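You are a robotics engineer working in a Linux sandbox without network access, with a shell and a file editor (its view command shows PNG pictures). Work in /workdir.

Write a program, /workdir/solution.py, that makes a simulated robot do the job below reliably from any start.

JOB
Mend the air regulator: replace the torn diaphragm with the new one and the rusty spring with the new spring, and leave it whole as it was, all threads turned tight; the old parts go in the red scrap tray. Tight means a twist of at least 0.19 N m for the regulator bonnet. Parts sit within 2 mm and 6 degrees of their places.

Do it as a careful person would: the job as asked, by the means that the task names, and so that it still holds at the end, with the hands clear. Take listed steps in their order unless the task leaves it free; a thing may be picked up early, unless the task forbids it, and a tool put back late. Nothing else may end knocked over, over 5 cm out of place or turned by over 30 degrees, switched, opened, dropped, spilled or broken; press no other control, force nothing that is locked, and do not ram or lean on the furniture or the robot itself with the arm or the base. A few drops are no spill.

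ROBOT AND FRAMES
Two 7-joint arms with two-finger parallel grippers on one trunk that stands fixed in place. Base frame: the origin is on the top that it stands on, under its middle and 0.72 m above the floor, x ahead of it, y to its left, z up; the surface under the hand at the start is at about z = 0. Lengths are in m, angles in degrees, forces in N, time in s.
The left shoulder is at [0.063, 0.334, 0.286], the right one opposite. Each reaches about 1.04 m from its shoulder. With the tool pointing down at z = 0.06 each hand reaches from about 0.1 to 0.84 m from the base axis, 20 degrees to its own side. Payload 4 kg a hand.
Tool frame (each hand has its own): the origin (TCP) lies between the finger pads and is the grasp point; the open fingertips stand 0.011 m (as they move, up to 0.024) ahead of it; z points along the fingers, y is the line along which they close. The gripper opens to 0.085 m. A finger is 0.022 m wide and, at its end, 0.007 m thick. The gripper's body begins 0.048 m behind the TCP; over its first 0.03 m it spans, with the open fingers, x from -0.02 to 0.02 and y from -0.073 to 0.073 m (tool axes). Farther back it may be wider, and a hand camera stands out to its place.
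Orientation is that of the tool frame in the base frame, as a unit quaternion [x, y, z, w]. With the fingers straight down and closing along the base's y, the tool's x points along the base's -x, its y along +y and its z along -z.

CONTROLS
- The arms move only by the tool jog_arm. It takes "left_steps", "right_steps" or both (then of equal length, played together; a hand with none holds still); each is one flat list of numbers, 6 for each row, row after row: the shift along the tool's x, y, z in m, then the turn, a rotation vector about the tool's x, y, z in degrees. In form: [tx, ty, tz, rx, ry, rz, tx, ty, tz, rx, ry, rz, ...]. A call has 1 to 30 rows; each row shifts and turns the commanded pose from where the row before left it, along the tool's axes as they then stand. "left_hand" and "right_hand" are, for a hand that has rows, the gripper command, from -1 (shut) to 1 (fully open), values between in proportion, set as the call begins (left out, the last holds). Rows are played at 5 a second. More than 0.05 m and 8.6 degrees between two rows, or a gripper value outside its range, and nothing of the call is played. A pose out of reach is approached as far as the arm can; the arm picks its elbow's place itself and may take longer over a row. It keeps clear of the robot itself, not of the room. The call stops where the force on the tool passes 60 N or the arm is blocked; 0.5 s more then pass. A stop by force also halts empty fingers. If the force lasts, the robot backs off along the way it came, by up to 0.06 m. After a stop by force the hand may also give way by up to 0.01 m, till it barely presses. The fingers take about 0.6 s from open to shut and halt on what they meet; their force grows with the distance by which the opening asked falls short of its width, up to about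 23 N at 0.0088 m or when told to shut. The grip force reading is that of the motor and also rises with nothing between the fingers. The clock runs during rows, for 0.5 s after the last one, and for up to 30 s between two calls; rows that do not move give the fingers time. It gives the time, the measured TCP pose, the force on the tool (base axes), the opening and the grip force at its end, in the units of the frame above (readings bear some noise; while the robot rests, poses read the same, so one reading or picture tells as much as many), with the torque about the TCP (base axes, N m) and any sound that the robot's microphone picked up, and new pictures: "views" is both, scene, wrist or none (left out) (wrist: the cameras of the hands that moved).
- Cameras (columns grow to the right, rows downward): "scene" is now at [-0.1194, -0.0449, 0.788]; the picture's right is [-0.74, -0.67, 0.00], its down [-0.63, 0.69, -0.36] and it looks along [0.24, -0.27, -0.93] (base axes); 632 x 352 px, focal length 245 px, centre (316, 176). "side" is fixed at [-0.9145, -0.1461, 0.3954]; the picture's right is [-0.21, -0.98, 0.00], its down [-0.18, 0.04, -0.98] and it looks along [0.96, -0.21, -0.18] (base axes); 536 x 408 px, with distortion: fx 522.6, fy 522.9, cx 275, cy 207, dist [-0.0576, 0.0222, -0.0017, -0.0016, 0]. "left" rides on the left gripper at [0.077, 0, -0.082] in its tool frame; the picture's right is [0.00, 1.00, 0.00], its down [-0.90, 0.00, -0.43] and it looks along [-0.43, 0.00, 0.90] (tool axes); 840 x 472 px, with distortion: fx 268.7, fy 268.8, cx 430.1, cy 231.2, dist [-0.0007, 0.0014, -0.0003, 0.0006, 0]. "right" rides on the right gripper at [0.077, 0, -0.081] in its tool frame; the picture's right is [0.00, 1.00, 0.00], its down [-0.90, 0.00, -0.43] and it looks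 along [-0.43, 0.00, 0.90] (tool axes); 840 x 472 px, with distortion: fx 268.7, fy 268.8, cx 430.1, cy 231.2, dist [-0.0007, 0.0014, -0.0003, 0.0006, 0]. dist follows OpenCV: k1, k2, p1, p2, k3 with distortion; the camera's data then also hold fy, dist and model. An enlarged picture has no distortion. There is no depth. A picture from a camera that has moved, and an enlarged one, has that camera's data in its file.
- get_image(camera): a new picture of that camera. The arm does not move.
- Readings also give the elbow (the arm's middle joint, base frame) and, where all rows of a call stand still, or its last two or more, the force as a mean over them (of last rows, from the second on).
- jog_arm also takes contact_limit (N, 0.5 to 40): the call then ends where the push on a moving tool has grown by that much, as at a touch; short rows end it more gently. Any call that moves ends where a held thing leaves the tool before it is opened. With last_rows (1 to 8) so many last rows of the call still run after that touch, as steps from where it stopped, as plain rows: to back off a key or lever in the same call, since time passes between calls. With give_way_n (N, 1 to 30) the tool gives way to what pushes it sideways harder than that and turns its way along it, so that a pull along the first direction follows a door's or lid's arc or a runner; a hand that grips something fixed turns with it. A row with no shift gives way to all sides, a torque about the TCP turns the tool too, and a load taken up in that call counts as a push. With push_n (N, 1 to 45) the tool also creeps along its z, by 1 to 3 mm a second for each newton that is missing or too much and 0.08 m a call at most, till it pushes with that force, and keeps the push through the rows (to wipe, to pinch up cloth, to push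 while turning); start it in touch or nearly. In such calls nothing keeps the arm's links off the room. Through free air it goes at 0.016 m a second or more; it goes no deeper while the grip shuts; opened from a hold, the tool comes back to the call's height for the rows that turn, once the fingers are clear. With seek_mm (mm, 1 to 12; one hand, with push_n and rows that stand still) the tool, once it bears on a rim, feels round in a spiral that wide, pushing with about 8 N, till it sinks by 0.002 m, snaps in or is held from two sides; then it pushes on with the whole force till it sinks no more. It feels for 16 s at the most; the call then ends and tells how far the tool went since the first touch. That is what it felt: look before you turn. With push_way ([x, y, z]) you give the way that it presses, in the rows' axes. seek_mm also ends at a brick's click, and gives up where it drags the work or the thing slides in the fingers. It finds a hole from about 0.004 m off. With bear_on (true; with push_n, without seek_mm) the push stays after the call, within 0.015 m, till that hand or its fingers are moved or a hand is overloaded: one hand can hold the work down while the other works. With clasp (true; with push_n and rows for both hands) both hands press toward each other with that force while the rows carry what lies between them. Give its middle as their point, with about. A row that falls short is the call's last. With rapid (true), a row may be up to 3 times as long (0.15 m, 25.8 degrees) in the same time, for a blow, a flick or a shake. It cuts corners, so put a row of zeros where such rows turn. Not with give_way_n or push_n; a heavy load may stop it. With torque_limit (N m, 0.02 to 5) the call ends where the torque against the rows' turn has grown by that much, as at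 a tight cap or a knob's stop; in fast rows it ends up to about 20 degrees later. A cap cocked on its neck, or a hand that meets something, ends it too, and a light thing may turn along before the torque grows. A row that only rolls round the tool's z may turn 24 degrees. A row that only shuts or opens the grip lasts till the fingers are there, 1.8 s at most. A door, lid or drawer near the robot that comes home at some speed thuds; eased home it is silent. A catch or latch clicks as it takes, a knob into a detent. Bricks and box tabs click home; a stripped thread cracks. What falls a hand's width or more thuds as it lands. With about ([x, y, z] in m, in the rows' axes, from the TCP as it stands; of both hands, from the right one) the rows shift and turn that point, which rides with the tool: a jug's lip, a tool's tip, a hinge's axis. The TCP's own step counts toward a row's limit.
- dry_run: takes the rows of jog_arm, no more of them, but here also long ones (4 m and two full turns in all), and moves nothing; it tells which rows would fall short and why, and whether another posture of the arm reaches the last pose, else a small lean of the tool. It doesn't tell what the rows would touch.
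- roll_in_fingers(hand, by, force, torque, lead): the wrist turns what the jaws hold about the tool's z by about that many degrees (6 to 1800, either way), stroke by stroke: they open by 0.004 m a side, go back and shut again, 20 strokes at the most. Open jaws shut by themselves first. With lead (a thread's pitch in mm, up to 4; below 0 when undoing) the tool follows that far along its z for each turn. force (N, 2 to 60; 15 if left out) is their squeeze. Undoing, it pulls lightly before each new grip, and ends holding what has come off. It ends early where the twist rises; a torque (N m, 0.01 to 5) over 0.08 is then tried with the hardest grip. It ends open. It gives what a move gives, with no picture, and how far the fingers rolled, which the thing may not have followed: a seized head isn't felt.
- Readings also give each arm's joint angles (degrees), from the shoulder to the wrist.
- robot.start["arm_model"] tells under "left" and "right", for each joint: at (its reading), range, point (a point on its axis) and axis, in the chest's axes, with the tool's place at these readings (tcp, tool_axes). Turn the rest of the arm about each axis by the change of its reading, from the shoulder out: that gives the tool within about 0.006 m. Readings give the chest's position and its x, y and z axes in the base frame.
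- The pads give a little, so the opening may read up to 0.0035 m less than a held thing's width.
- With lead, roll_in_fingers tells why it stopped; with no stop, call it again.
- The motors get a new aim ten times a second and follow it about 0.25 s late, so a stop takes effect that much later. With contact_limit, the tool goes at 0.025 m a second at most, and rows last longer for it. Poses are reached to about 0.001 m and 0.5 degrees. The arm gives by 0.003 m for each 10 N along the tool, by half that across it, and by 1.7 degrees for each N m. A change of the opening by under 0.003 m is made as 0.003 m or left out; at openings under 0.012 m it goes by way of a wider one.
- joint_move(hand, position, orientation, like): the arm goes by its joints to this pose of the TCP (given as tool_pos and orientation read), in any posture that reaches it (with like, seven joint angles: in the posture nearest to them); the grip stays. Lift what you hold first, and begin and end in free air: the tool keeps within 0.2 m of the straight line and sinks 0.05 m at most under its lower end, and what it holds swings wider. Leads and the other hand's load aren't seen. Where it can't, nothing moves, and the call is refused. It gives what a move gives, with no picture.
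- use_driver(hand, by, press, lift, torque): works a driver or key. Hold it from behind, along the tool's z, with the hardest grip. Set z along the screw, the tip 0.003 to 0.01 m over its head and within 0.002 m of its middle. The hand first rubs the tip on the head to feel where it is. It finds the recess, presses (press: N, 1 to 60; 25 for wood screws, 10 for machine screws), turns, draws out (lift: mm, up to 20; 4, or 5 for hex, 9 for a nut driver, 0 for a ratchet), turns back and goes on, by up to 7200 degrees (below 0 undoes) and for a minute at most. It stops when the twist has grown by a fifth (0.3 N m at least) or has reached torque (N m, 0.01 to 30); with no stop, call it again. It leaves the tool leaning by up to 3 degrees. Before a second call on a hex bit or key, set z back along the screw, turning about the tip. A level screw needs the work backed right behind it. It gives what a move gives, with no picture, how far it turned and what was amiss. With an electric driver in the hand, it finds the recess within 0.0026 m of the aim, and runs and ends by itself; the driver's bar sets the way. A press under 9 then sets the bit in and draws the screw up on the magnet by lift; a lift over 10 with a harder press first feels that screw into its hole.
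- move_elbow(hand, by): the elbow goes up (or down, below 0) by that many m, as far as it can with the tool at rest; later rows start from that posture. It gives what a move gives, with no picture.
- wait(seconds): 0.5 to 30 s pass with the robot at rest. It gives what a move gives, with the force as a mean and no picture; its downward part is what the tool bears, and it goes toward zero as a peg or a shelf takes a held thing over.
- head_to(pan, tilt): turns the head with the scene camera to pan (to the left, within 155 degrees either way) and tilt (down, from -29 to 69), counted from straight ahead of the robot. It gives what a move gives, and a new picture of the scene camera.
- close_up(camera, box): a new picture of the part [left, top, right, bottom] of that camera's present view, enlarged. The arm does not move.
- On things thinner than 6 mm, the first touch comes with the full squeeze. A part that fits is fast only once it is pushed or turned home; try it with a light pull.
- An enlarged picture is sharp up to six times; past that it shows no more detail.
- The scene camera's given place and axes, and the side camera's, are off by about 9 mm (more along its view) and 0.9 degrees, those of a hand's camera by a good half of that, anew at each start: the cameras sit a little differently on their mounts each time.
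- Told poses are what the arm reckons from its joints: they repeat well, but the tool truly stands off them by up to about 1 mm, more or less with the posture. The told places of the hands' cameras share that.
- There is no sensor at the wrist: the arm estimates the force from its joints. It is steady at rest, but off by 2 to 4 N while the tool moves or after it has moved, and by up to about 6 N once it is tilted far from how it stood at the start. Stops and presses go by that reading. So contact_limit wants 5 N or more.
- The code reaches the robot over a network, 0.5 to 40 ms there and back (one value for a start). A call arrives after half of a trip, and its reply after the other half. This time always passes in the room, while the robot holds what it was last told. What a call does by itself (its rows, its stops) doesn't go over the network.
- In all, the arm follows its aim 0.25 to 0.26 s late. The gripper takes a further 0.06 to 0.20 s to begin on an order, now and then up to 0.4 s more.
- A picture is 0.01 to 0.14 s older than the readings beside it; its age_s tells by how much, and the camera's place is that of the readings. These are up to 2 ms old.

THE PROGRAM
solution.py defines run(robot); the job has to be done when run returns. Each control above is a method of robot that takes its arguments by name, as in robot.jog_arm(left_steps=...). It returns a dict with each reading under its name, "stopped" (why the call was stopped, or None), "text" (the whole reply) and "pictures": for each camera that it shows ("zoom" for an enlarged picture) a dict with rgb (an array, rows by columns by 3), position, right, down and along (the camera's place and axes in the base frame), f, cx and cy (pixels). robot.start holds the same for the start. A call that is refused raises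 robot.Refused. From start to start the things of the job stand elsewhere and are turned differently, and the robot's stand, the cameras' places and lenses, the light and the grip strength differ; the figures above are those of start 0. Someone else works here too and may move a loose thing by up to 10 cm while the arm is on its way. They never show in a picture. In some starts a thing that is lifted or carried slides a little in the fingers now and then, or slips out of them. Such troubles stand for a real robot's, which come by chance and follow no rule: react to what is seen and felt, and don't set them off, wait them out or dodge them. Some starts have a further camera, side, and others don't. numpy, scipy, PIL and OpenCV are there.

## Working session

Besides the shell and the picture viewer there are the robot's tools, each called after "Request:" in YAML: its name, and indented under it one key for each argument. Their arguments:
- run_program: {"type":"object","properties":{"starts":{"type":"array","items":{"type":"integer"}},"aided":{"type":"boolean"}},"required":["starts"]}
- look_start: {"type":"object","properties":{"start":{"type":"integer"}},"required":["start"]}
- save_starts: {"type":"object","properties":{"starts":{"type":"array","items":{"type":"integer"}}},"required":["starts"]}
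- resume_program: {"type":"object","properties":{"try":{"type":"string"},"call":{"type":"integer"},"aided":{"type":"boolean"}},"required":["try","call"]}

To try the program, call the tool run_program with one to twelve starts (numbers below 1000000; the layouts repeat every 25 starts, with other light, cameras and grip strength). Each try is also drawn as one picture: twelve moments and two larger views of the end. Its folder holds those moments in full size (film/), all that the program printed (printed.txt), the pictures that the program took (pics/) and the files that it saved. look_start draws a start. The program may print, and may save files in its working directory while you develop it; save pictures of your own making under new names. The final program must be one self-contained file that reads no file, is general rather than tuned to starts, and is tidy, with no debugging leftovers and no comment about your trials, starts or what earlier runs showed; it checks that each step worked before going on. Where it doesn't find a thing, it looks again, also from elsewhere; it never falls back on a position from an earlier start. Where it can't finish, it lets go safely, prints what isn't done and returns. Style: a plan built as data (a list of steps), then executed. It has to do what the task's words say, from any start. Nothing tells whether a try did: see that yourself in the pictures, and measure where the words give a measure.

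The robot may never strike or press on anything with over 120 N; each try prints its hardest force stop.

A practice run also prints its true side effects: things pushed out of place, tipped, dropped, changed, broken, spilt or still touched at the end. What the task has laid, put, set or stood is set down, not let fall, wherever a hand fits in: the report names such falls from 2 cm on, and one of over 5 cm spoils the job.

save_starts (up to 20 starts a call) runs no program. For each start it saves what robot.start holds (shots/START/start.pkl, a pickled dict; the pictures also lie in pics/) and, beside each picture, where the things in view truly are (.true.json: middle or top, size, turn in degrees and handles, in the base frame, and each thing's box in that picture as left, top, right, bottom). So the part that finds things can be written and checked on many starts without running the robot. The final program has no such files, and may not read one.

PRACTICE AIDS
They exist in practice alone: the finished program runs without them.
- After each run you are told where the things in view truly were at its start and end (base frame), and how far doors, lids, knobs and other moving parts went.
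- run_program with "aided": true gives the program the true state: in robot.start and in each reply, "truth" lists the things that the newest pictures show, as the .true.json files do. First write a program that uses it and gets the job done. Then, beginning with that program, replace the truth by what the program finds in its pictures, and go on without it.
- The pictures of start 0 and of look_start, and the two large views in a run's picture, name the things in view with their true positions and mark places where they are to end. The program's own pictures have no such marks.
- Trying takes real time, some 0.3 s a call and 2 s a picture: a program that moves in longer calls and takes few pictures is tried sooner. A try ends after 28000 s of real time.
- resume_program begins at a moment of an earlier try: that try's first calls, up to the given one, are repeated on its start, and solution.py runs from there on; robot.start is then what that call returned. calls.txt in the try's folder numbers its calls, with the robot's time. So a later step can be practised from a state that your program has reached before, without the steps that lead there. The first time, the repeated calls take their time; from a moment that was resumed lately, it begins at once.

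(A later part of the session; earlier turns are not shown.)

Request:
run_program:
  starts: [3,5,11,16,22,24]
  aided: true

```text
start 3: the program ran to its end; ended at 563 s after 338 calls; force stops 0; side effects: none; picture: runs/032_start3/film.png
truly, at the start (base frame, m): new diaphragm middle [0.094, 0.07, 0.009], turned 48.0 degrees; new spring middle [0.207, 0.083, 0.017], turned -87.0 degrees; regulator bonnet middle [0.12, 0.185, 0.094], turned -90.0 degrees; scrap top [0.177, -0.088, 0.004], turned -93.0 degrees; regulator leaflet middle [0.482, 0.164, 0.133], turned -85.0 degrees; red scrap tray middle [0.177, -0.088, 0.015], turned -93.0 degrees
truly, at the end (base frame, m): new diaphragm middle [0.12, 0.185, 0.072], turned 55.0 degrees; new spring middle [0.119, 0.185, 0.084], turned -65.0 degrees; spring button middle [0.354, 0.211, 0.011], turned -175.0 degrees; regulator bonnet middle [0.249, 0.341, 0.022], turned 135.0 degrees; torn diaphragm middle [0.162, -0.089, 0.013], turned 63.0 degrees; rusty spring middle [0.219, -0.092, 0.021], turned -50.0 degrees; scrap top [0.177, -0.088, 0.004], turned -93.0 degrees
tiltNone @564
END regulator leaflet [0.482, 0.164, 0.133] z[0.0, 0.265] yaw-85.0 tilt0 @544
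END red scrap tray [0.177, -0.088, 0.015] z[0.0, 0.03] yaw-93.0 tilt0 @544
END torn diaphragm [0.162, -0.089, 0.013] z[0.004, 0.022] yaw63.0 tilt0 @564
END rusty spring [0.219, -0.092, 0.021] z[0.004, 0.038] yaw-50.0 tilt0 @564
END spring button [0.354, 0.211, 0.011] z[-0.001, 0.023] yaw-175.0 tilt90 @564

start 5: the program ran to its end; ended at 253 s after 127 calls; force stops 0; side effects: rg bonnet on the floor; picture: runs/032_start5/film.png
truly, at the start (base frame, m): new diaphragm middle [0.162, -0.384, 0.009], turned 127.0 degrees; new spring middle [0.203, -0.304, 0.017], turned 139.0 degrees; regulator bonnet middle [0.095, -0.209, 0.094], turned -45.0 degrees; scrap top [0.333, -0.42, 0.004], turned -50.0 degrees; regulator leaflet middle [0.381, -0.103, 0.133], turned -53.0 degrees; red scrap tray middle [0.333, -0.42, 0.015], turned -50.0 degrees
truly, at the end (base frame, m): new diaphragm middle [0.162, -0.384, 0.009], turned 127.0 degrees; new spring middle [0.203, -0.304, 0.017], turned 139.0 degrees; spring button middle [0.095, -0.209, 0.103], turned -45.0 degrees; regulator bonnet middle [-0.39, -0.665, -0.698], turned -143.0 degrees; torn diaphragm middle [0.095, -0.209, 0.072], turned -45.0 degrees; rusty spring middle [0.095, -0.209, 0.084], turned -45.0 degrees; scrap top [0.333, -0.42, 0.004], turned -50.0 degrees; regulator leaflet middle [0.381, -0.103, 0.133], turned -53.0 degrees
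 tiltNone @252
END regulator leaflet [0.381, -0.103, 0.133] z[0.0, 0.265] yaw-53.0 tilt0 @252
END red scrap tray [0.333, -0.42, 0.015] z[0.0, 0.03] yaw-50.0 tilt0 @248
END spring button [0.095, -0.209, 0.103] z[0.095, 0.111] yaw-45.0 tilt0 @252
END torn diaphragm [0.095, -0.209, 0.072] z[0.063, 0.081] yaw-45.0 tilt0 @252
END rusty spring [0.095, -0.209, 0.084] z[0.067, 0.101] yaw-45.0 tilt0 @252

start 11: the program ran to its end; ended at 849 s after 462 calls; force stops 0; side effects: none; picture: runs/032_start11/film.png
truly, at the start (base frame, m): new diaphragm middle [0.153, -0.029, 0.009], turned 175.0 degrees; new spring middle [0.218, -0.206, 0.017], turned -24.0 degrees; regulator bonnet middle [0.13, -0.185, 0.094], turned 90.0 degrees; scrap top [0.155, 0.146, 0.004], turned 67.0 degrees
truly, at the end (base frame, m): new diaphragm middle [0.13, -0.185, 0.072], turned 97.0 degrees; new spring middle [0.13, -0.185, 0.084], turned -34.0 degrees; spring button middle [0.13, -0.185, 0.103], turned 71.0 degrees; regulator bonnet middle [0.13, -0.185, 0.094], turned -107.0 degrees; torn diaphragm middle [0.138, 0.155, 0.013], turned 109.0 degrees; rusty spring middle [0.193, 0.13, 0.021], turned 45.0 degrees; scrap top [0.155, 0.146, 0.004], turned 67.0 degrees
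 yaw67.0 tiltNone @849
END regulator leaflet [-0.19, -0.177, 0.133] z[0.0, 0.265] yaw92.0 tilt0 @839
END red scrap tray [0.155, 0.146, 0.015] z[0.0, 0.03] yaw67.0 tilt0 @839
END torn diaphragm [0.138, 0.155, 0.013] z[0.004, 0.022] yaw109.0 tilt0 @849
END rusty spring [0.193, 0.13, 0.021] z[0.004, 0.038] yaw45.0 tilt0 @849
END spring button [0.13, -0.185, 0.103] z[0.095, 0.111] yaw71.0 tilt0 @849

start 16: the program ran to its end; ended at 605 s after 315 calls; force stops 0; side effects: none; picture: runs/032_start16/film.png
truly, at the start (base frame, m): new diaphragm middle [0.249, 0.3, 0.009], turned 60.0 degrees; new spring middle [0.213, 0.23, 0.017], turned 134.0 degrees; regulator bonnet middle [0.13, 0.165, 0.094], turned 90.0 degrees; scrap top [0.202, 0.472, 0.004], turned 113.0 degrees; red scrap tray middle [0.202, 0.472, 0.015], turned 113.0 degrees
truly, at the end (base frame, m): new diaphragm middle [0.261, 0.234, 0.009], turned 119.0 degrees; new spring middle [0.213, 0.23, 0.017], turned 134.0 degrees; spring button middle [0.241, 0.024, 0.01], turned 151.0 degrees; regulator bonnet middle [0.152, -0.015, 0.037], turned -39.0 degrees; torn diaphragm middle [0.192, 0.448, 0.013], turned -13.0 degrees; rusty spring middle [0.194, 0.495, 0.021], turned 123.0 degrees; scrap top [0.202, 0.474, 0.004], turned 113.0 degrees; red scrap tray middle [0.202, 0.474, 0.015], turned 113.0 degrees; regulator leaflet middle [-0.128, 0.286, 0.133], turned 87.0 degrees
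3.0 tiltNone @605
END red scrap tray [0.202, 0.474, 0.015] z[0.0, 0.03] yaw113.0 tilt0 @605
END regulator leaflet [-0.128, 0.286, 0.133] z[0.0, 0.265] yaw87.0 tilt0 @605
END torn diaphragm [0.192, 0.448, 0.013] z[0.004, 0.022] yaw-13.0 tilt0 @605
END rusty spring [0.194, 0.495, 0.021] z[0.004, 0.038] yaw123.0 tilt0 @605
END spring button [0.241, 0.024, 0.01] z[-0.007, 0.027] yaw151.0 tilt52 @605

start 22: the program ran to its end; ended at 477 s after 262 calls; force stops 0; side effects: rg diaphragm on the floor; picture: runs/032_start22/film.png
truly, at the start (base frame, m): new diaphragm middle [0.252, 0.005, 0.009], turned -103.0 degrees; new spring middle [0.031, -0.11, 0.017], turned 53.0 degrees; regulator bonnet middle [0.13, -0.035, 0.094], turned 90.0 degrees; scrap top [0.162, 0.161, 0.004], turned -6.0 degrees; red scrap tray middle [0.162, 0.161, 0.015], turned -6.0 degrees
truly, at the end (base frame, m): new diaphragm middle [0.251, 0.221, -0.71], turned -165.0 degrees; new spring middle [0.031, -0.11, 0.017], turned 53.0 degrees; regulator bonnet middle [0.23, -0.215, 0.037], turned -51.0 degrees; torn diaphragm middle [0.186, 0.179, 0.013], turned 90.0 degrees; rusty spring middle [0.154, 0.129, 0.014], turned 130.0 degrees; scrap top [0.162, 0.162, 0.004], turned -6.0 degrees
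-6.0 tiltNone @477
END red scrap tray [0.162, 0.162, 0.015] z[0.0, 0.03] yaw-6.0 tilt0 @458
END regulator leaflet [-0.196, 0.022, 0.133] z[0.0, 0.265] yaw88.0 tilt0 @458
END torn diaphragm [0.186, 0.179, 0.013] z[0.004, 0.022] yaw90.0 tilt0 @477
END rusty spring [0.154, 0.129, 0.014] z[0.0, 0.028] yaw130.0 tilt90 @477
END spring button [0.197, 0.331, 0.011] z[-0.004, 0.026] yaw-140.0 tilt90 @453

start 24: the program ran to its end; ended at 268 s after 149 calls; force stops 0; side effects: none; picture: runs/032_start24/film.png
truly, at the start (base frame, m): new diaphragm middle [0.184, -0.47, 0.009], turned 129.0 degrees; new spring middle [0.192, -0.113, 0.017], turned 37.0 degrees; regulator bonnet middle [0.095, -0.209, 0.094], turned -45.0 degrees; scrap top [0.374, -0.401, 0.004], turned -58.0 degrees; regulator leaflet middle [0.419, -0.046, 0.133], turned -48.0 degrees; red scrap tray middle [0.374, -0.401, 0.015], turned -58.0 degrees
truly, at the end (base frame, m): new diaphragm middle [0.184, -0.47, 0.009], turned 129.0 degrees; new spring middle [0.192, -0.113, 0.017], turned 37.0 degrees; spring button middle [0.258, -0.029, 0.01], turned 86.0 degrees; regulator bonnet middle [-0.104, -0.148, 0.037], turned 115.0 degrees; torn diaphragm middle [0.095, -0.209, 0.072], turned -45.0 degrees; rusty spring middle [0.095, -0.209, 0.084], turned -45.0 degrees; scrap top [0.374, -0.401, 0.004], turned -58.0 degrees; regulator leaflet middle [0.419, -0.046, 0.133], turned -48.0 degrees
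tiltNone @268
END regulator leaflet [0.419, -0.046, 0.133] z[0.0, 0.265] yaw-48.0 tilt0 @268
END red scrap tray [0.374, -0.401, 0.015] z[0.0, 0.03] yaw-58.0 tilt0 @240
END spring button [0.258, -0.029, 0.01] z[-0.006, 0.026] yaw86.0 tilt51 @268
END torn diaphragm [0.095, -0.209, 0.072] z[0.063, 0.081] yaw-45.0 tilt0 @268
END rusty spring [0.095, -0.209, 0.084] z[0.067, 0.101] yaw-45.0 tilt0 @268
```

```bash
cd /workdir && cat build.sh && wc -l src/*.py && cat dev/brief.sh && dev/brief.sh 032 200 40 | head -220
```

```text
#!/bin/bash
cd /workdir; python - "$@" <<'PY'
import glob,sys
s='\n\n\n'.join(open(f).read().strip('\n') for f in sorted(glob.glob('src/*.py')))+'\n'
for f in sys.argv[1:]: s+=open(f).read()
open('solution.py','w').write(s); compile(s,'solution.py','exec'); print(len(s.split('\n')),'lines')
PY
   39 src/00_head.py
  258 src/10_kin.py
  189 src/20_parts.py
  214 src/30_sight.py
   63 src/40_survey.py
  291 src/50_arm.py
  549 src/60_job.py
 1603 total
#!/bin/bash
# brief.sh RUN : troubles, odd measures and stops
for d in runs/$1_start*; do echo "=== $d"; grep -E "Trouble|Not done|REFUSED|AFTER.*tilt[1-9]|MOVED|DROP|  left |  off | NO |rest=[1-9]|STOP.*(blocked|passed)|Error" $d/printed.txt | sed 's/jog_a //; s/cpu=.*//; s/truth=//; s/while trying to //' | cut -c1-${2:-170} | awk '/^  (left|off)/{gsub(/ +/," "); printf "%s",$0; nl=1; next} {if(nl)print ""; nl=0; print} END{if(nl)print ""}' | head -${3:-30}; done
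=== runs/032_start11
  M1 new diaphragm sup=0.12 NO  pos=[ 0.2163 -0.2092  0.    ] tilt=0.0 moved=[-2.7  0.8  0. ] err=[  63.3 -180.2    0. ] [0.153, -0.029, 0.009] z[0.0, 0.018] yaw175.0 tilt0 @34 
Trouble lay the bonnet aside: the regulator bonnet slipped in the fingers.
  AFTER regulator bonnet [0.088, -0.088, 0.052] z[0.001, 0.103] yaw-55.0 tilt69 @186
  M6 regulator bonnet sup=0.14 NO {0: 0.11, 104: 0.14} pos=[ 0.0004 -0.0743  0.0313] tilt=104.5 moved=[-1.7  6.6  0. ] err=[-127.   -73.5    0.1] [0.127, 0.035, 0.022] z[-0.026, 0.071] yaw-32.0 tilt10
  M7 regulator bonnet sup=0.12 NO {0: 0.11, 104: 0.12} pos=[ 0.0844 -0.0446  0.0312] tilt=104.5 moved=[12.1 -4.3 -0.1] err=[-71.7 -58.8  -0. ] [0.127, 0.035, 0.022] z[-0.026, 0.071] yaw-32.0 tilt105 @
  M8 regulator bonnet sup=0.08 NO {0: 0.02, 104: 0.08} pos=[ 0.0895 -0.2947  0.0313] tilt=104.5 moved=[ -5.5 -10.3  -0. ] err=[ -73.2 -333.     0. ] [0.127, 0.035, 0.022] z[-0.026, 0.071] yaw-32.0 til
  M9 regulator bonnet sup=0.20 NO {0: 0.12, 104: 0.2} pos=[-0.0466 -0.0474  0.0313] tilt=104.5 moved=[0.2 1.  0. ] err=[-166.5  -47.3    0.1] [0.127, 0.035, 0.022] z[-0.026, 0.071] yaw-32.0 tilt105 @1
  CHOOSE regulator bonnet left mark=0.20 lean=15 rest=104 
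  DROP torn diaphragm from [0.168  0.0129 0.0926]
Trouble scrap the torn diaphragm: the torn diaphragm slipped in the fingers.
  AFTER regulator bonnet [0.189, -0.4, 0.022] z[-0.027, 0.071] yaw-35.0 tilt105 @343
  DROP new diaphragm from [ 0.1512 -0.0902  0.0985]
Trouble fit the new diaphragm: the new diaphragm slipped in the fingers.
  AFTER regulator bonnet [0.189, -0.4, 0.022] z[-0.027, 0.071] yaw-35.0 tilt105 @428
 left 0.0003 off [ 0.2 -0.2 0.5] left -0.0005 off [-0.4 0.3 -0.1] left 0.0012 off [-0.5 0.3 0.3]
  CHOOSE regulator bonnet right mark=0.60 lean=45 rest=104 
  DROP regulator bonnet from [ 0.2683 -0.1373  0.1366]
Trouble put the bonnet back: the regulator bonnet slipped in the fingers.
  M53 regulator bonnet sup=0.12 NO {0: 0.02, 104: 0.12} pos=[0.1467 0.0801 0.0314] tilt=104.5 moved=[-1.5 14.3  0.1] err=[-111.7  244.6  -14.9] [0.294, -0.169, 0.037] z[0.0, 0.074] yaw-96.0 tilt0 @592
  M54 regulator bonnet sup=0.14 NO {0: 0.0, 104: 0.14} pos=[ 0.0764 -0.2713  0.0314] tilt=104.5 moved=[ 0.  -5.7  0.1] err=[-203.1 -135.   -14.9] [0.294, -0.169, 0.037] z[0.0, 0.074] yaw-96.0 tilt0 @5
  M55 regulator bonnet sup=0.09 NO {0: 0.03, 104: 0.09} pos=[ 0.0277 -0.0578  0.0312] tilt=104.5 moved=[-17.4   2.5  -0.1] err=[-257.3  145.9  -15. ] [0.294, -0.169, 0.037] z[0.0, 0.074] yaw-96.0 tilt
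  M56 regulator bonnet sup=0.09 NO {0: 0.05, 104: 0.09} pos=[ 0.1825 -0.4875  0.0313] tilt=104.5 moved=[10.3 -7.  -0. ] err=[ -76.1 -313.5  -15. ] [0.294, -0.169, 0.037] z[0.0, 0.074] yaw-96.0 tilt0 @
  M57 regulator bonnet sup=0.21 NO {0: 0.07, 104: 0.21} pos=[-0.0286 -0.3998  0.0313] tilt=104.5 moved=[-0.8 -8.3  0.1] err=[-358.3 -227.7  -14.9] [0.294, -0.169, 0.037] z[0.0, 0.074] yaw-96.0 tilt0 @
  M58 regulator bonnet sup=0.11 NO {0: 0.0, 104: 0.11} pos=[ 0.0926 -0.3312  0.0313] tilt=104.5 moved=[  1.5 -11.9   0. ] err=[-201.2 -126.3  -14.9] [0.294, -0.169, 0.037] z[0.0, 0.074] yaw-96.0 tilt0
  M59 regulator bonnet sup=0.14 NO {0: 0.03, 104: 0.14} pos=[ 0.0097 -0.0567  0.0314] tilt=104.5 moved=[-12.    3.6   0.1] err=[-262.   140.4  -14.9] [0.294, -0.169, 0.037] z[0.0, 0.074] yaw-96.0 tilt
  M60 regulator bonnet sup=0.10 NO {0: 0.05, 104: 0.1} pos=[ 0.0912 -0.5265  0.0313] tilt=104.5 moved=[ 3.9 10.4 -0. ] err=[-167.2 -353.5  -15. ] [0.294, -0.169, 0.037] z[0.0, 0.074] yaw-96.0 tilt0 @6
  M61 regulator bonnet sup=0.17 NO {0: 0.12, 104: 0.17} pos=[ 0.1383 -0.1503  0.0433] tilt=104.5 moved=[14.4 -2.6 -0. ] err=[-129.1   42.6   -3. ] [0.294, -0.169, 0.037] z[0.0, 0.074] yaw-96.0 tilt0 @
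  M62 regulator bonnet sup=0.12 NO {0: 0.04, 104: 0.12} pos=[ 0.102  -0.331   0.0313] tilt=104.5 moved=[ 4.  -1.7 -0. ] err=[-195.6 -126.4  -15. ] [0.294, -0.169, 0.037] z[0.0, 0.074] yaw-96.0 tilt0 @
  M63 regulator bonnet sup=0.05 NO {0: 0.04, 104: 0.05} pos=[ 0.1118 -0.3843  0.0313] tilt=104.5 moved=[-5.9 -5.5  0.1] err=[-214.7 -230.3  -14.9] [0.294, -0.169, 0.037] z[0.0, 0.074] yaw-96.0 tilt0 @
  M64 regulator bonnet sup=0.07 NO {0: 0.07, 104: 0.07} pos=[ 0.0698 -0.4221  0.0313] tilt=104.5 moved=[-2.3 -2.3  0. ] err=[-206.3 -284.1  -14.9] [0.294, -0.169, 0.037] z[0.0, 0.074] yaw-96.0 tilt0 @
 left 0.0004 off [-0.3 -0.5 0.6] off [-0.7 -0. 0.8]
=== runs/032_start16
  M1 new diaphragm sup=0.16 NO  pos=[0.2128 0.2281 0.    ] tilt=0.0 moved=[-0.4 -2.3  0. ] err=[-36.2 -71.9   0. ] [0.249, 0.3, 0.009] z[0.0, 0.018] yaw60.0 tilt0 @26 
  M2 new diaphragm sup=0.01 NO  pos=[ 0.0838  0.2965 -0.    ] tilt=0.0 moved=[ 4.3  2.  -0. ] err=[-165.2   -3.5   -0. ] [0.249, 0.3, 0.009] z[0.0, 0.018] yaw60.0 tilt0 @26 
  DROP spring button from [0.2262 0.0738 0.0737]
Trouble lay the spring button aside: the spring button slipped in the fingers.
  AFTER spring button [0.175, 0.025, 0.011] z[-0.004, 0.026] yaw173.0 tilt90 @211
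  CHOOSE spring button right mark=0.27 lean=15 rest=90 
  DROP rusty spring from [0.2288 0.3917 0.0674]
Trouble scrap the rusty spring: the rusty spring slipped in the fingers.
  AFTER rusty spring [0.247, 0.379, 0.01] z[-0.004, 0.024] yaw44.0 tilt90 @290
  AFTER spring button [0.241, 0.024, 0.01] z[-0.007, 0.027] yaw151.0 tilt52 @290
  CHOOSE rusty spring right mark=0.55 lean=35 rest=90 
  REFUSED joint_move it found no way there; nothing moved [71.67650591630121, 61.69988724885755, 0.0, 75.88694440865766, 67.73460001843989, -25.194476627676465, -48.819770872711814]
  DROP torn diaphragm from [0.1715 0.3171 0.0864]
Trouble scrap the torn diaphragm: the torn diaphragm slipped in the fingers.
  AFTER spring button [0.241, 0.024, 0.01] z[-0.007, 0.027] yaw151.0 tilt52 @422
  DROP new diaphragm from [0.1578 0.2069 0.102 ]
Trouble fit the new diaphragm: the new diaphragm slipped in the fingers.
  AFTER new diaphragm [0.261, 0.234, 0.009] z[0.0, 0.018] yaw119.0 tilt180 @518
  AFTER spring button [0.241, 0.024, 0.01] z[-0.007, 0.027] yaw151.0 tilt52 @518
  M32 new diaphragm sup=0.12 NO {0: 0.03, 136: 0.12, 180: 0.08} pos=[0.0032 0.0403 0.0168] tilt=136.0 moved=[1.9 5.3 0. ] err=[-262.5 -189.6    1.3] [0.261, 0.234, 0.009] z[0.0, 0.018] yaw119.0 tilt18
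  M33 new diaphragm sup=0.22 NO {0: 0.08, 136: 0.22, 180: 0.18} pos=[0.1286 0.4445 0.0207] tilt=136.0 moved=[-0.9 -7.5 -0.1] err=[-126.8  213.3    5.2] [0.261, 0.234, 0.009] z[0.0, 0.018] yaw119.0 til
  M34 new diaphragm sup=0.22 NO {0: 0.06, 136: 0.17, 180: 0.22} pos=[0.1546 0.4781 0.022 ] tilt=180.0 moved=[-7.7 -0.3  0. ] err=[-106.4  244.1    4. ] [0.261, 0.234, 0.009] z[0.0, 0.018] yaw119.0 til
  M35 new diaphragm sup=0.12 NO {0: 0.02, 136: 0.12, 180: 0.05} pos=[-0.1335 -0.0341  0.0168] tilt=136.0 moved=[-0.7 -6.4  0. ] err=[-397.2 -262.5    1.3] [0.261, 0.234, 0.009] z[0.0, 0.018] yaw119.0 
  M36 new diaphragm sup=0.12 NO {0: 0.07, 136: 0.12, 180: 0.07} pos=[0.0894 0.607  0.0167] tilt=136.0 moved=[-8.7 -1.3 -0. ] err=[-171.5  379.2    1.2] [0.261, 0.234, 0.009] z[0.0, 0.018] yaw119.0 til
  CHOOSE new diaphragm right mark=0.09 lean=12 rest=136 
  M38 new diaphragm sup=0.07 NO  pos=[0.1516 0.4045 0.0209] tilt=136.0 moved=[-4.4  0.5  0.2] err=[-104.6  174.6    5.4] [0.261, 0.234, 0.009] z[0.0, 0.018] yaw119.0 tilt180 @555 
Trouble fit the new diaphragm: the new diaphragm is not where it was.
  AFTER new diaphragm [0.261, 0.234, 0.009] z[0.0, 0.018] yaw119.0 tilt180 @555
  AFTER spring button [0.241, 0.024, 0.01] z[-0.007, 0.027] yaw151.0 tilt52 @555
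  M39 new diaphragm sup=0.10 NO {0: 0.0, 136: 0.1, 180: 0.06} pos=[0.1631 0.4473 0.0208] tilt=136.0 moved=[13.6 -7.6 -0. ] err=[-91.7 214.2   5.3] [0.261, 0.234, 0.009] z[0.0, 0.018] yaw119.0 tilt180 
  M40 new diaphragm sup=0.12 NO {0: 0.02, 136: 0.12, 180: 0.06} pos=[0.2337 0.437  0.0208] tilt=136.0 moved=[-7.6  5.7 -0. ] err=[-28.7 196.9   5.3] [0.261, 0.234, 0.009] z[0.0, 0.018] yaw119.0 tilt18
  M41 new diaphragm sup=0.11 NO {0: 0.04, 136: 0.11, 180: 0.07} pos=[0.246  0.5449 0.0208] tilt=136.0 moved=[11.6 -2.   0. ] err=[-19.8 315.    5.3] [0.261, 0.234, 0.009] z[0.0, 0.018] yaw119.0 tilt18
Trouble fit the new diaphragm: no hand can get at the new diaphragm.
  AFTER new diaphragm [0.261, 0.234, 0.009] z[0.0, 0.018] yaw119.0 tilt180 @589
  AFTER spring button [0.241, 0.024, 0.01] z[-0.007, 0.027] yaw151.0 tilt52 @589
Trouble fit the new diaphragm: no hand can get at the new diaphragm.
  AFTER new diaphragm [0.261, 0.234, 0.009] z[0.0, 0.018] yaw119.0 tilt180 @589
  AFTER spring button [0.241, 0.024, 0.01] z[-0.007, 0.027] yaw151.0 tilt52 @589
Trouble fit the new diaphragm: no hand can get at the new diaphragm.
  AFTER new diaphragm [0.261, 0.234, 0.009] z[0.0, 0.018] yaw119.0 tilt180 @589
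=== runs/032_start22
  M1 new diaphragm sup=0.09 NO  pos=[ 0.0366 -0.0035  0.    ] tilt=0.0 moved=[-11.3  -3.3   0. ] err=[-215.4   -8.5    0. ] [0.252, 0.005, 0.009] z[0.0, 0.018] yaw-103.0 tilt0 @25 
  DROP spring button from [ 0.1138 -0.1828  0.0698]
Trouble lay the spring button aside: the spring button slipped in the fingers.
  AFTER spring button [0.047, -0.183, 0.008] z[0.0, 0.016] yaw31.0 tilt180 @218
  CHOOSE spring button left mark=0.73 lean=-45 rest=180 
  DROP rusty spring from [0.1359 0.0269 0.1019]
Trouble scrap the rusty spring: the rusty spring slipped in the fingers.
  AFTER rusty spring [0.17, 0.032, 0.022] z[0.008, 0.036] yaw127.0 tilt90 @312
  AFTER spring button [0.197, 0.331, 0.011] z[-0.004, 0.026] yaw-140.0 tilt90 @312
  CHOOSE rusty spring right mark=0.27 lean=15 rest=90 
  DROP new diaphragm from [ 0.1986 -0.0187  0.1007]
Trouble fit the new diaphragm: the new diaphragm slipped in the fingers.
  AFTER new diaphragm [0.101, -0.02, -0.699] z[-0.73, -0.667] yaw124.0 tilt94 @453
  AFTER rusty spring [0.154, 0.129, 0.014] z[0.0, 0.028] yaw130.0 tilt90 @453
  AFTER spring button [0.197, 0.331, 0.011] z[-0.004, 0.026] yaw-140.0 tilt90 @453
  M28 new diaphragm sup=0.11 NO {0: 0.08, 136: 0.11, 180: 0.06} pos=[ 0.0849 -0.0071  0.0288] tilt=136.0 moved=[-5.4  2.4 -0. ] err=[-171.7 -225.6  732.3] [0.251, 0.221, -0.71] z[-0.737, -0.682] yaw-1
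  M29 new diaphragm sup=0.10 NO {0: 0.04, 136: 0.1, 180: 0.08} pos=[0.1118 0.1109 0.0208] tilt=136.0 moved=[-9.3 -9.7  0. ] err=[-145.2 -108.3  724.3] [0.251, 0.221, -0.71] z[-0.737, -0.682] yaw-165.0
  M30 new diaphragm sup=0.13 NO {0: 0.02, 136: 0.13, 180: 0.09} pos=[0.2166 0.1866 0.0207] tilt=136.0 moved=[  0.7 -14.   -0. ] err=[-40.6 -33.4 724.3] [0.251, 0.221, -0.71] z[-0.737, -0.682] yaw-165.
Trouble fit the new diaphragm: no hand can get at the new diaphragm.
  AFTER new diaphragm [0.251, 0.221, -0.71] z[-0.737, -0.682] yaw-165.0 tilt136 @458
  AFTER rusty spring [0.154, 0.129, 0.014] z[0.0, 0.028] yaw130.0 tilt90 @458
  AFTER spring button [0.197, 0.331, 0.011] z[-0.004, 0.026] yaw-140.0 tilt90 @453
Trouble fit the new diaphragm: no hand can get at the new diaphragm.
  AFTER new diaphragm [0.251, 0.221, -0.71] z[-0.737, -0.682] yaw-165.0 tilt136 @458
  AFTER rusty spring [0.154, 0.129, 0.014] z[0.0, 0.028] yaw130.0 tilt90 @458
  AFTER spring button [0.197, 0.331, 0.011] z[-0.004, 0.026] yaw-140.0 tilt90 @453
Trouble fit the new diaphragm: no hand can get at the new diaphragm.
  AFTER new diaphragm [0.251, 0.221, -0.71] z[-0.737, -0.682] yaw-165.0 tilt136 @458
  AFTER rusty spring [0.154, 0.129, 0.014] z[0.0, 0.028] yaw130.0 tilt90 @458
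  AFTER spring button [0.197, 0.331, 0.011] z[-0.004, 0.026] yaw-140.0 tilt90 @453
Trouble fit the new diaphragm: no hand can get at the new diaphragm.
  AFTER new diaphragm [0.251, 0.221, -0.71] z[-0.737, -0.682] yaw-165.0 tilt136 @458
  AFTER rusty spring [0.154, 0.129, 0.014] z[0.0, 0.028] yaw130.0 tilt90 @458
  AFTER spring button [0.197, 0.331, 0.011] z[-0.004, 0.026] yaw-140.0 tilt90 @453
Trouble fit the new diaphragm: no hand can get at the new diaphragm.
  AFTER new diaphragm [0.251, 0.221, -0.71] z[-0.737, -0.682] yaw-165.0 tilt136 @458
  AFTER rusty spring [0.154, 0.129, 0.014] z[0.0, 0.028] yaw130.0 tilt90 @458
  AFTER spring button [0.197, 0.331, 0.011] z[-0.004, 0.026] yaw-140.0 tilt90 @453
Not done: fit the new diaphragm; fit the new spring; put the spring button back; put the bonnet back; screw the bonnet tight; take the hands away.
=== runs/032_start24
  M1 new diaphragm sup=0.09 NO  pos=[ 0.1903 -0.1102 -0.    ] tilt=0.0 moved=[-4.8 -0.1 -0. ] err=[  6.3 359.8  -0. ] [0.184, -0.47, 0.009] z[0.0, 0.018] yaw129.0 tilt0 @38 
  M2 new diaphragm sup=0.05 NO  pos=[ 0.0174 -0.0192  0.    ] tilt=0.0 moved=[-4.8 13.7  0. ] err=[-166.6  450.8    0. ] [0.184, -0.47, 0.009] z[0.0, 0.018] yaw129.0 tilt0 @38 
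  DROP spring button from [ 0.14   -0.2264  0.1208]
Trouble lay the spring button aside: the spring button slipped in the fingers.
  AFTER spring button [0.258, -0.029, 0.01] z[-0.006, 0.026] yaw86.0 tilt51 @217
  M11 spring button sup=0.19 NO {0: 0.06, 57: 0.19, 90: 0.1, 180: 0.04} pos=[ 0.0943 -0.2733  0.006 ] tilt=57.0 moved=[12.9 17.1 -0.1] err=[-168.4 -249.2    0.3] [0.258, -0.029, 0.01] z[-0.006, 0.026]
  CHOOSE spring button left mark=0.17 lean=-0 rest=90 
  M13 spring button sup=0.05 NO  pos=[-0.0232 -0.1025  0.0112] tilt=90.0 moved=[0.8 0.2 0. ] err=[-282.1  -81.4    1.2] [0.258, -0.029, 0.01] z[-0.006, 0.026] yaw86.0 tilt51 @244 
Trouble lay the spring button aside: the spring button is not where it was.
  AFTER spring button [0.258, -0.029, 0.01] z[-0.006, 0.026] yaw86.0 tilt51 @244
Trouble lay the spring button aside: no hand can get at the spring button.
  AFTER spring button [0.258, -0.029, 0.01] z[-0.006, 0.026] yaw86.0 tilt51 @248
Trouble lay the spring button aside: no hand can get at the spring button.
  AFTER spring button [0.258, -0.029, 0.01] z[-0.006, 0.026] yaw86.0 tilt51 @248
Trouble lay the spring button aside: no hand can get at the spring button.
  AFTER spring button [0.258, -0.029, 0.01] z[-0.006, 0.026] yaw86.0 tilt51 @248
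Trouble lay the spring button aside: no hand can get at the spring button.
  AFTER spring button [0.258, -0.029, 0.01] z[-0.006, 0.026] yaw86.0 tilt51 @248
Not done: lay the spring button aside; scrap the rusty spring; scrap the torn diaphragm; fit the new diaphragm; fit the new spring; put the spring button back; put the bonnet back; screw the bonnet ti
=== runs/032_start3
  DROP regulator bonnet from [0.2151 0.2032 0.0914]
Trouble lay the bonnet aside: the regulator bonnet slipped in the fingers.
  AFTER regulator bonnet [0.333, 0.296, 0.022] z[-0.02, 0.064] yaw-180.0 tilt105 @175
  CHOOSE regulator bonnet right mark=0.31 lean=0 rest=104 
  DROP spring button from [0.2354 0.1885 0.0666]
Trouble lay the spring button aside: the spring button slipped in the fingers.
  AFTER regulator bonnet [0.249, 0.341, 0.022] z[-0.019, 0.064] yaw135.0 tilt105 @246
  AFTER spring button [0.192, 0.229, 0.008] z[0.0, 0.016] yaw-155.0 tilt180 @246
  CHOOSE spring button right mark=0.91 lean=-45 rest=180 
  DROP torn diaphragm from [0.1475 0.1142 0.0916]
Trouble scrap the torn diaphragm: the torn diaphragm slipped in the fingers.
  AFTER regulator bonnet [0.249, 0.341, 0.022] z[-0.019, 0.064] yaw135.0 tilt105 @367
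  AFTER torn diaphragm [0.226, 0.089, 0.01] z[-0.017, 0.038] yaw113.0 tilt136 @367
  AFTER spring button [0.245, 0.191, 0.011] z[-0.004, 0.026] yaw30.0 tilt90 @367
  CHOOSE torn diaphragm right mark=0.23 lean=-45 rest=136 
  M27 torn diaphragm sup=0.07 NO  pos=[ 0.1509 -0.0861  0.0193] tilt=0.0 moved=[-0.9  2.8  0.1] err=[-11.1   2.9  15.3] [0.162, -0.089, 0.013] z[0.004, 0.022] yaw63.0 tilt0 @418 
  DROP new diaphragm from [0.212  0.1998 0.1478]
Trouble fit the new diaphragm: the new diaphragm slipped in the fingers.
  AFTER regulator bonnet [0.249, 0.341, 0.022] z[-0.019, 0.064] yaw135.0 tilt105 @442
  AFTER spring button [0.354, 0.211, 0.011] z[-0.001, 0.023] yaw-175.0 tilt90 @442
 left 0.0002 off [-0.3 -0.1 0.3] left -0.0017 off [-0.6 -0. -0.2]
  CHOOSE spring button right mark=0.75 lean=-10 rest=90 
  M43 spring button sup=0.04 NO  pos=[0.2542 0.1869 0.0117] tilt=90.0 moved=[ 6.7  2.1 -0. ] err=[-103.8  -17.1    0.7] [0.354, 0.211, 0.011] z[-0.001, 0.023] yaw-175.0 tilt90 @541 
Trouble put the spring button back: the spring button is not where it was.
  AFTER regulator bonnet [0.249, 0.341, 0.022] z[-0.019, 0.064] yaw135.0 tilt105 @541
  AFTER spring button [0.354, 0.211, 0.011] z[-0.001, 0.023] yaw-175.0 tilt90 @541
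Trouble put the spring button back: no hand can get at the spring button.
  AFTER regulator bonnet [0.249, 0.341, 0.022] z[-0.019, 0.064] yaw135.0 tilt105 @544
  AFTER spring button [0.354, 0.211, 0.011] z[-0.001, 0.023] yaw-175.0 tilt90 @544
Trouble put the spring button back: no hand can get at the spring button.
  AFTER regulator bonnet [0.249, 0.341, 0.022] z[-0.019, 0.064] yaw135.0 tilt105 @544
  AFTER spring button [0.354, 0.211, 0.011] z[-0.001, 0.023] yaw-175.0 tilt90 @544
Trouble put the spring button back: no hand can get at the spring button.
  AFTER regulator bonnet [0.249, 0.341, 0.022] z[-0.019, 0.064] yaw135.0 tilt105 @544
  AFTER spring button [0.354, 0.211, 0.011] z[-0.001, 0.023] yaw-175.0 tilt90 @544
Trouble put the spring button back: no hand can get at the spring button.
  AFTER regulator bonnet [0.249, 0.341, 0.022] z[-0.019, 0.064] yaw135.0 tilt105 @544
  AFTER spring button [0.354, 0.211, 0.011] z[-0.001, 0.023] yaw-175.0 tilt90 @544
Trouble put the spring button back: no hand can get at the spring button.
  AFTER regulator bonnet [0.249, 0.341, 0.022] z[-0.019, 0.064] yaw135.0 tilt105 @544
=== runs/032_start5
  M1 new diaphragm sup=0.13 NO  pos=[ 0.2084 -0.3141 -0.    ] tilt=0.0 moved=[ 1.8 -4.8 -0. ] err=[46.4 69.9 -0. ] [0.162, -0.384, 0.009] z[0.0, 0.018] yaw127.0 tilt0 @32 
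  DROP regulator bonnet from [-0.0474 -0.1625  0.109 ]
Trouble lay the bonnet aside: the regulator bonnet slipped in the fingers.
  AFTER regulator bonnet [-0.39, -0.665, -0.698] z[-0.741, -0.655] yaw-143.0 tilt105 @205
  M6 regulator bonnet sup=0.15 NO {0: 0.12, 104: 0.15} pos=[ 0.0187 -0.2166  0.0433] tilt=104.5 moved=[-9.1 -2.9 -0. ] err=[440.6 464.8 732. ] [-0.39, -0.665, -0.698] z[-0.741, -0.655] yaw-143.0 tilt1
  M7 regulator bonnet sup=0.18 NO {0: 0.14, 104: 0.18} pos=[ 0.0023 -0.0543  0.0313] tilt=104.5 moved=[-11.2   5.4  -0. ] err=[413.6 639.5 720. ] [-0.39, -0.665, -0.698] z[-0.741, -0.655] yaw-143.0 ti
  M8 regulator bonnet sup=0.13 NO {0: 0.02, 104: 0.13} pos=[ 0.0293 -0.2845  0.0312] tilt=104.5 moved=[ 1.8  6.3 -0. ] err=[446.8 403.4 720. ] [-0.39, -0.665, -0.698] z[-0.741, -0.655] yaw-143.0 tilt1
Trouble lay the bonnet aside: no hand can get at the regulator bonnet.
  AFTER regulator bonnet [-0.39, -0.665, -0.698] z[-0.741, -0.655] yaw-143.0 tilt105 @225
Trouble lay the bonnet aside: no hand can get at the regulator bonnet.
  AFTER regulator bonnet [-0.39, -0.665, -0.698] z[-0.741, -0.655] yaw-143.0 tilt105 @225
Trouble lay the bonnet aside: no hand can get at the regulator bonnet.
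  AFTER regulator bonnet [-0.39, -0.665, -0.698] z[-0.741, -0.655] yaw-143.0 tilt105 @225
Trouble lay the bonnet aside: no hand can get at the regulator bonnet.
  AFTER regulator bonnet [-0.39, -0.665, -0.698] z[-0.741, -0.655] yaw-143.0 tilt105 @225
Trouble lay the bonnet aside: no hand can get at the regulator bonnet.
  AFTER regulator bonnet [-0.39, -0.665, -0.698] z[-0.741, -0.655] yaw-143.0 tilt105 @225
Not done: lay the bonnet aside; lay the spring button aside; scrap the rusty spring; scrap the torn diaphragm; fit the new diaphragm; fit the new spring; put the spring button back; put the bonnet bac
```

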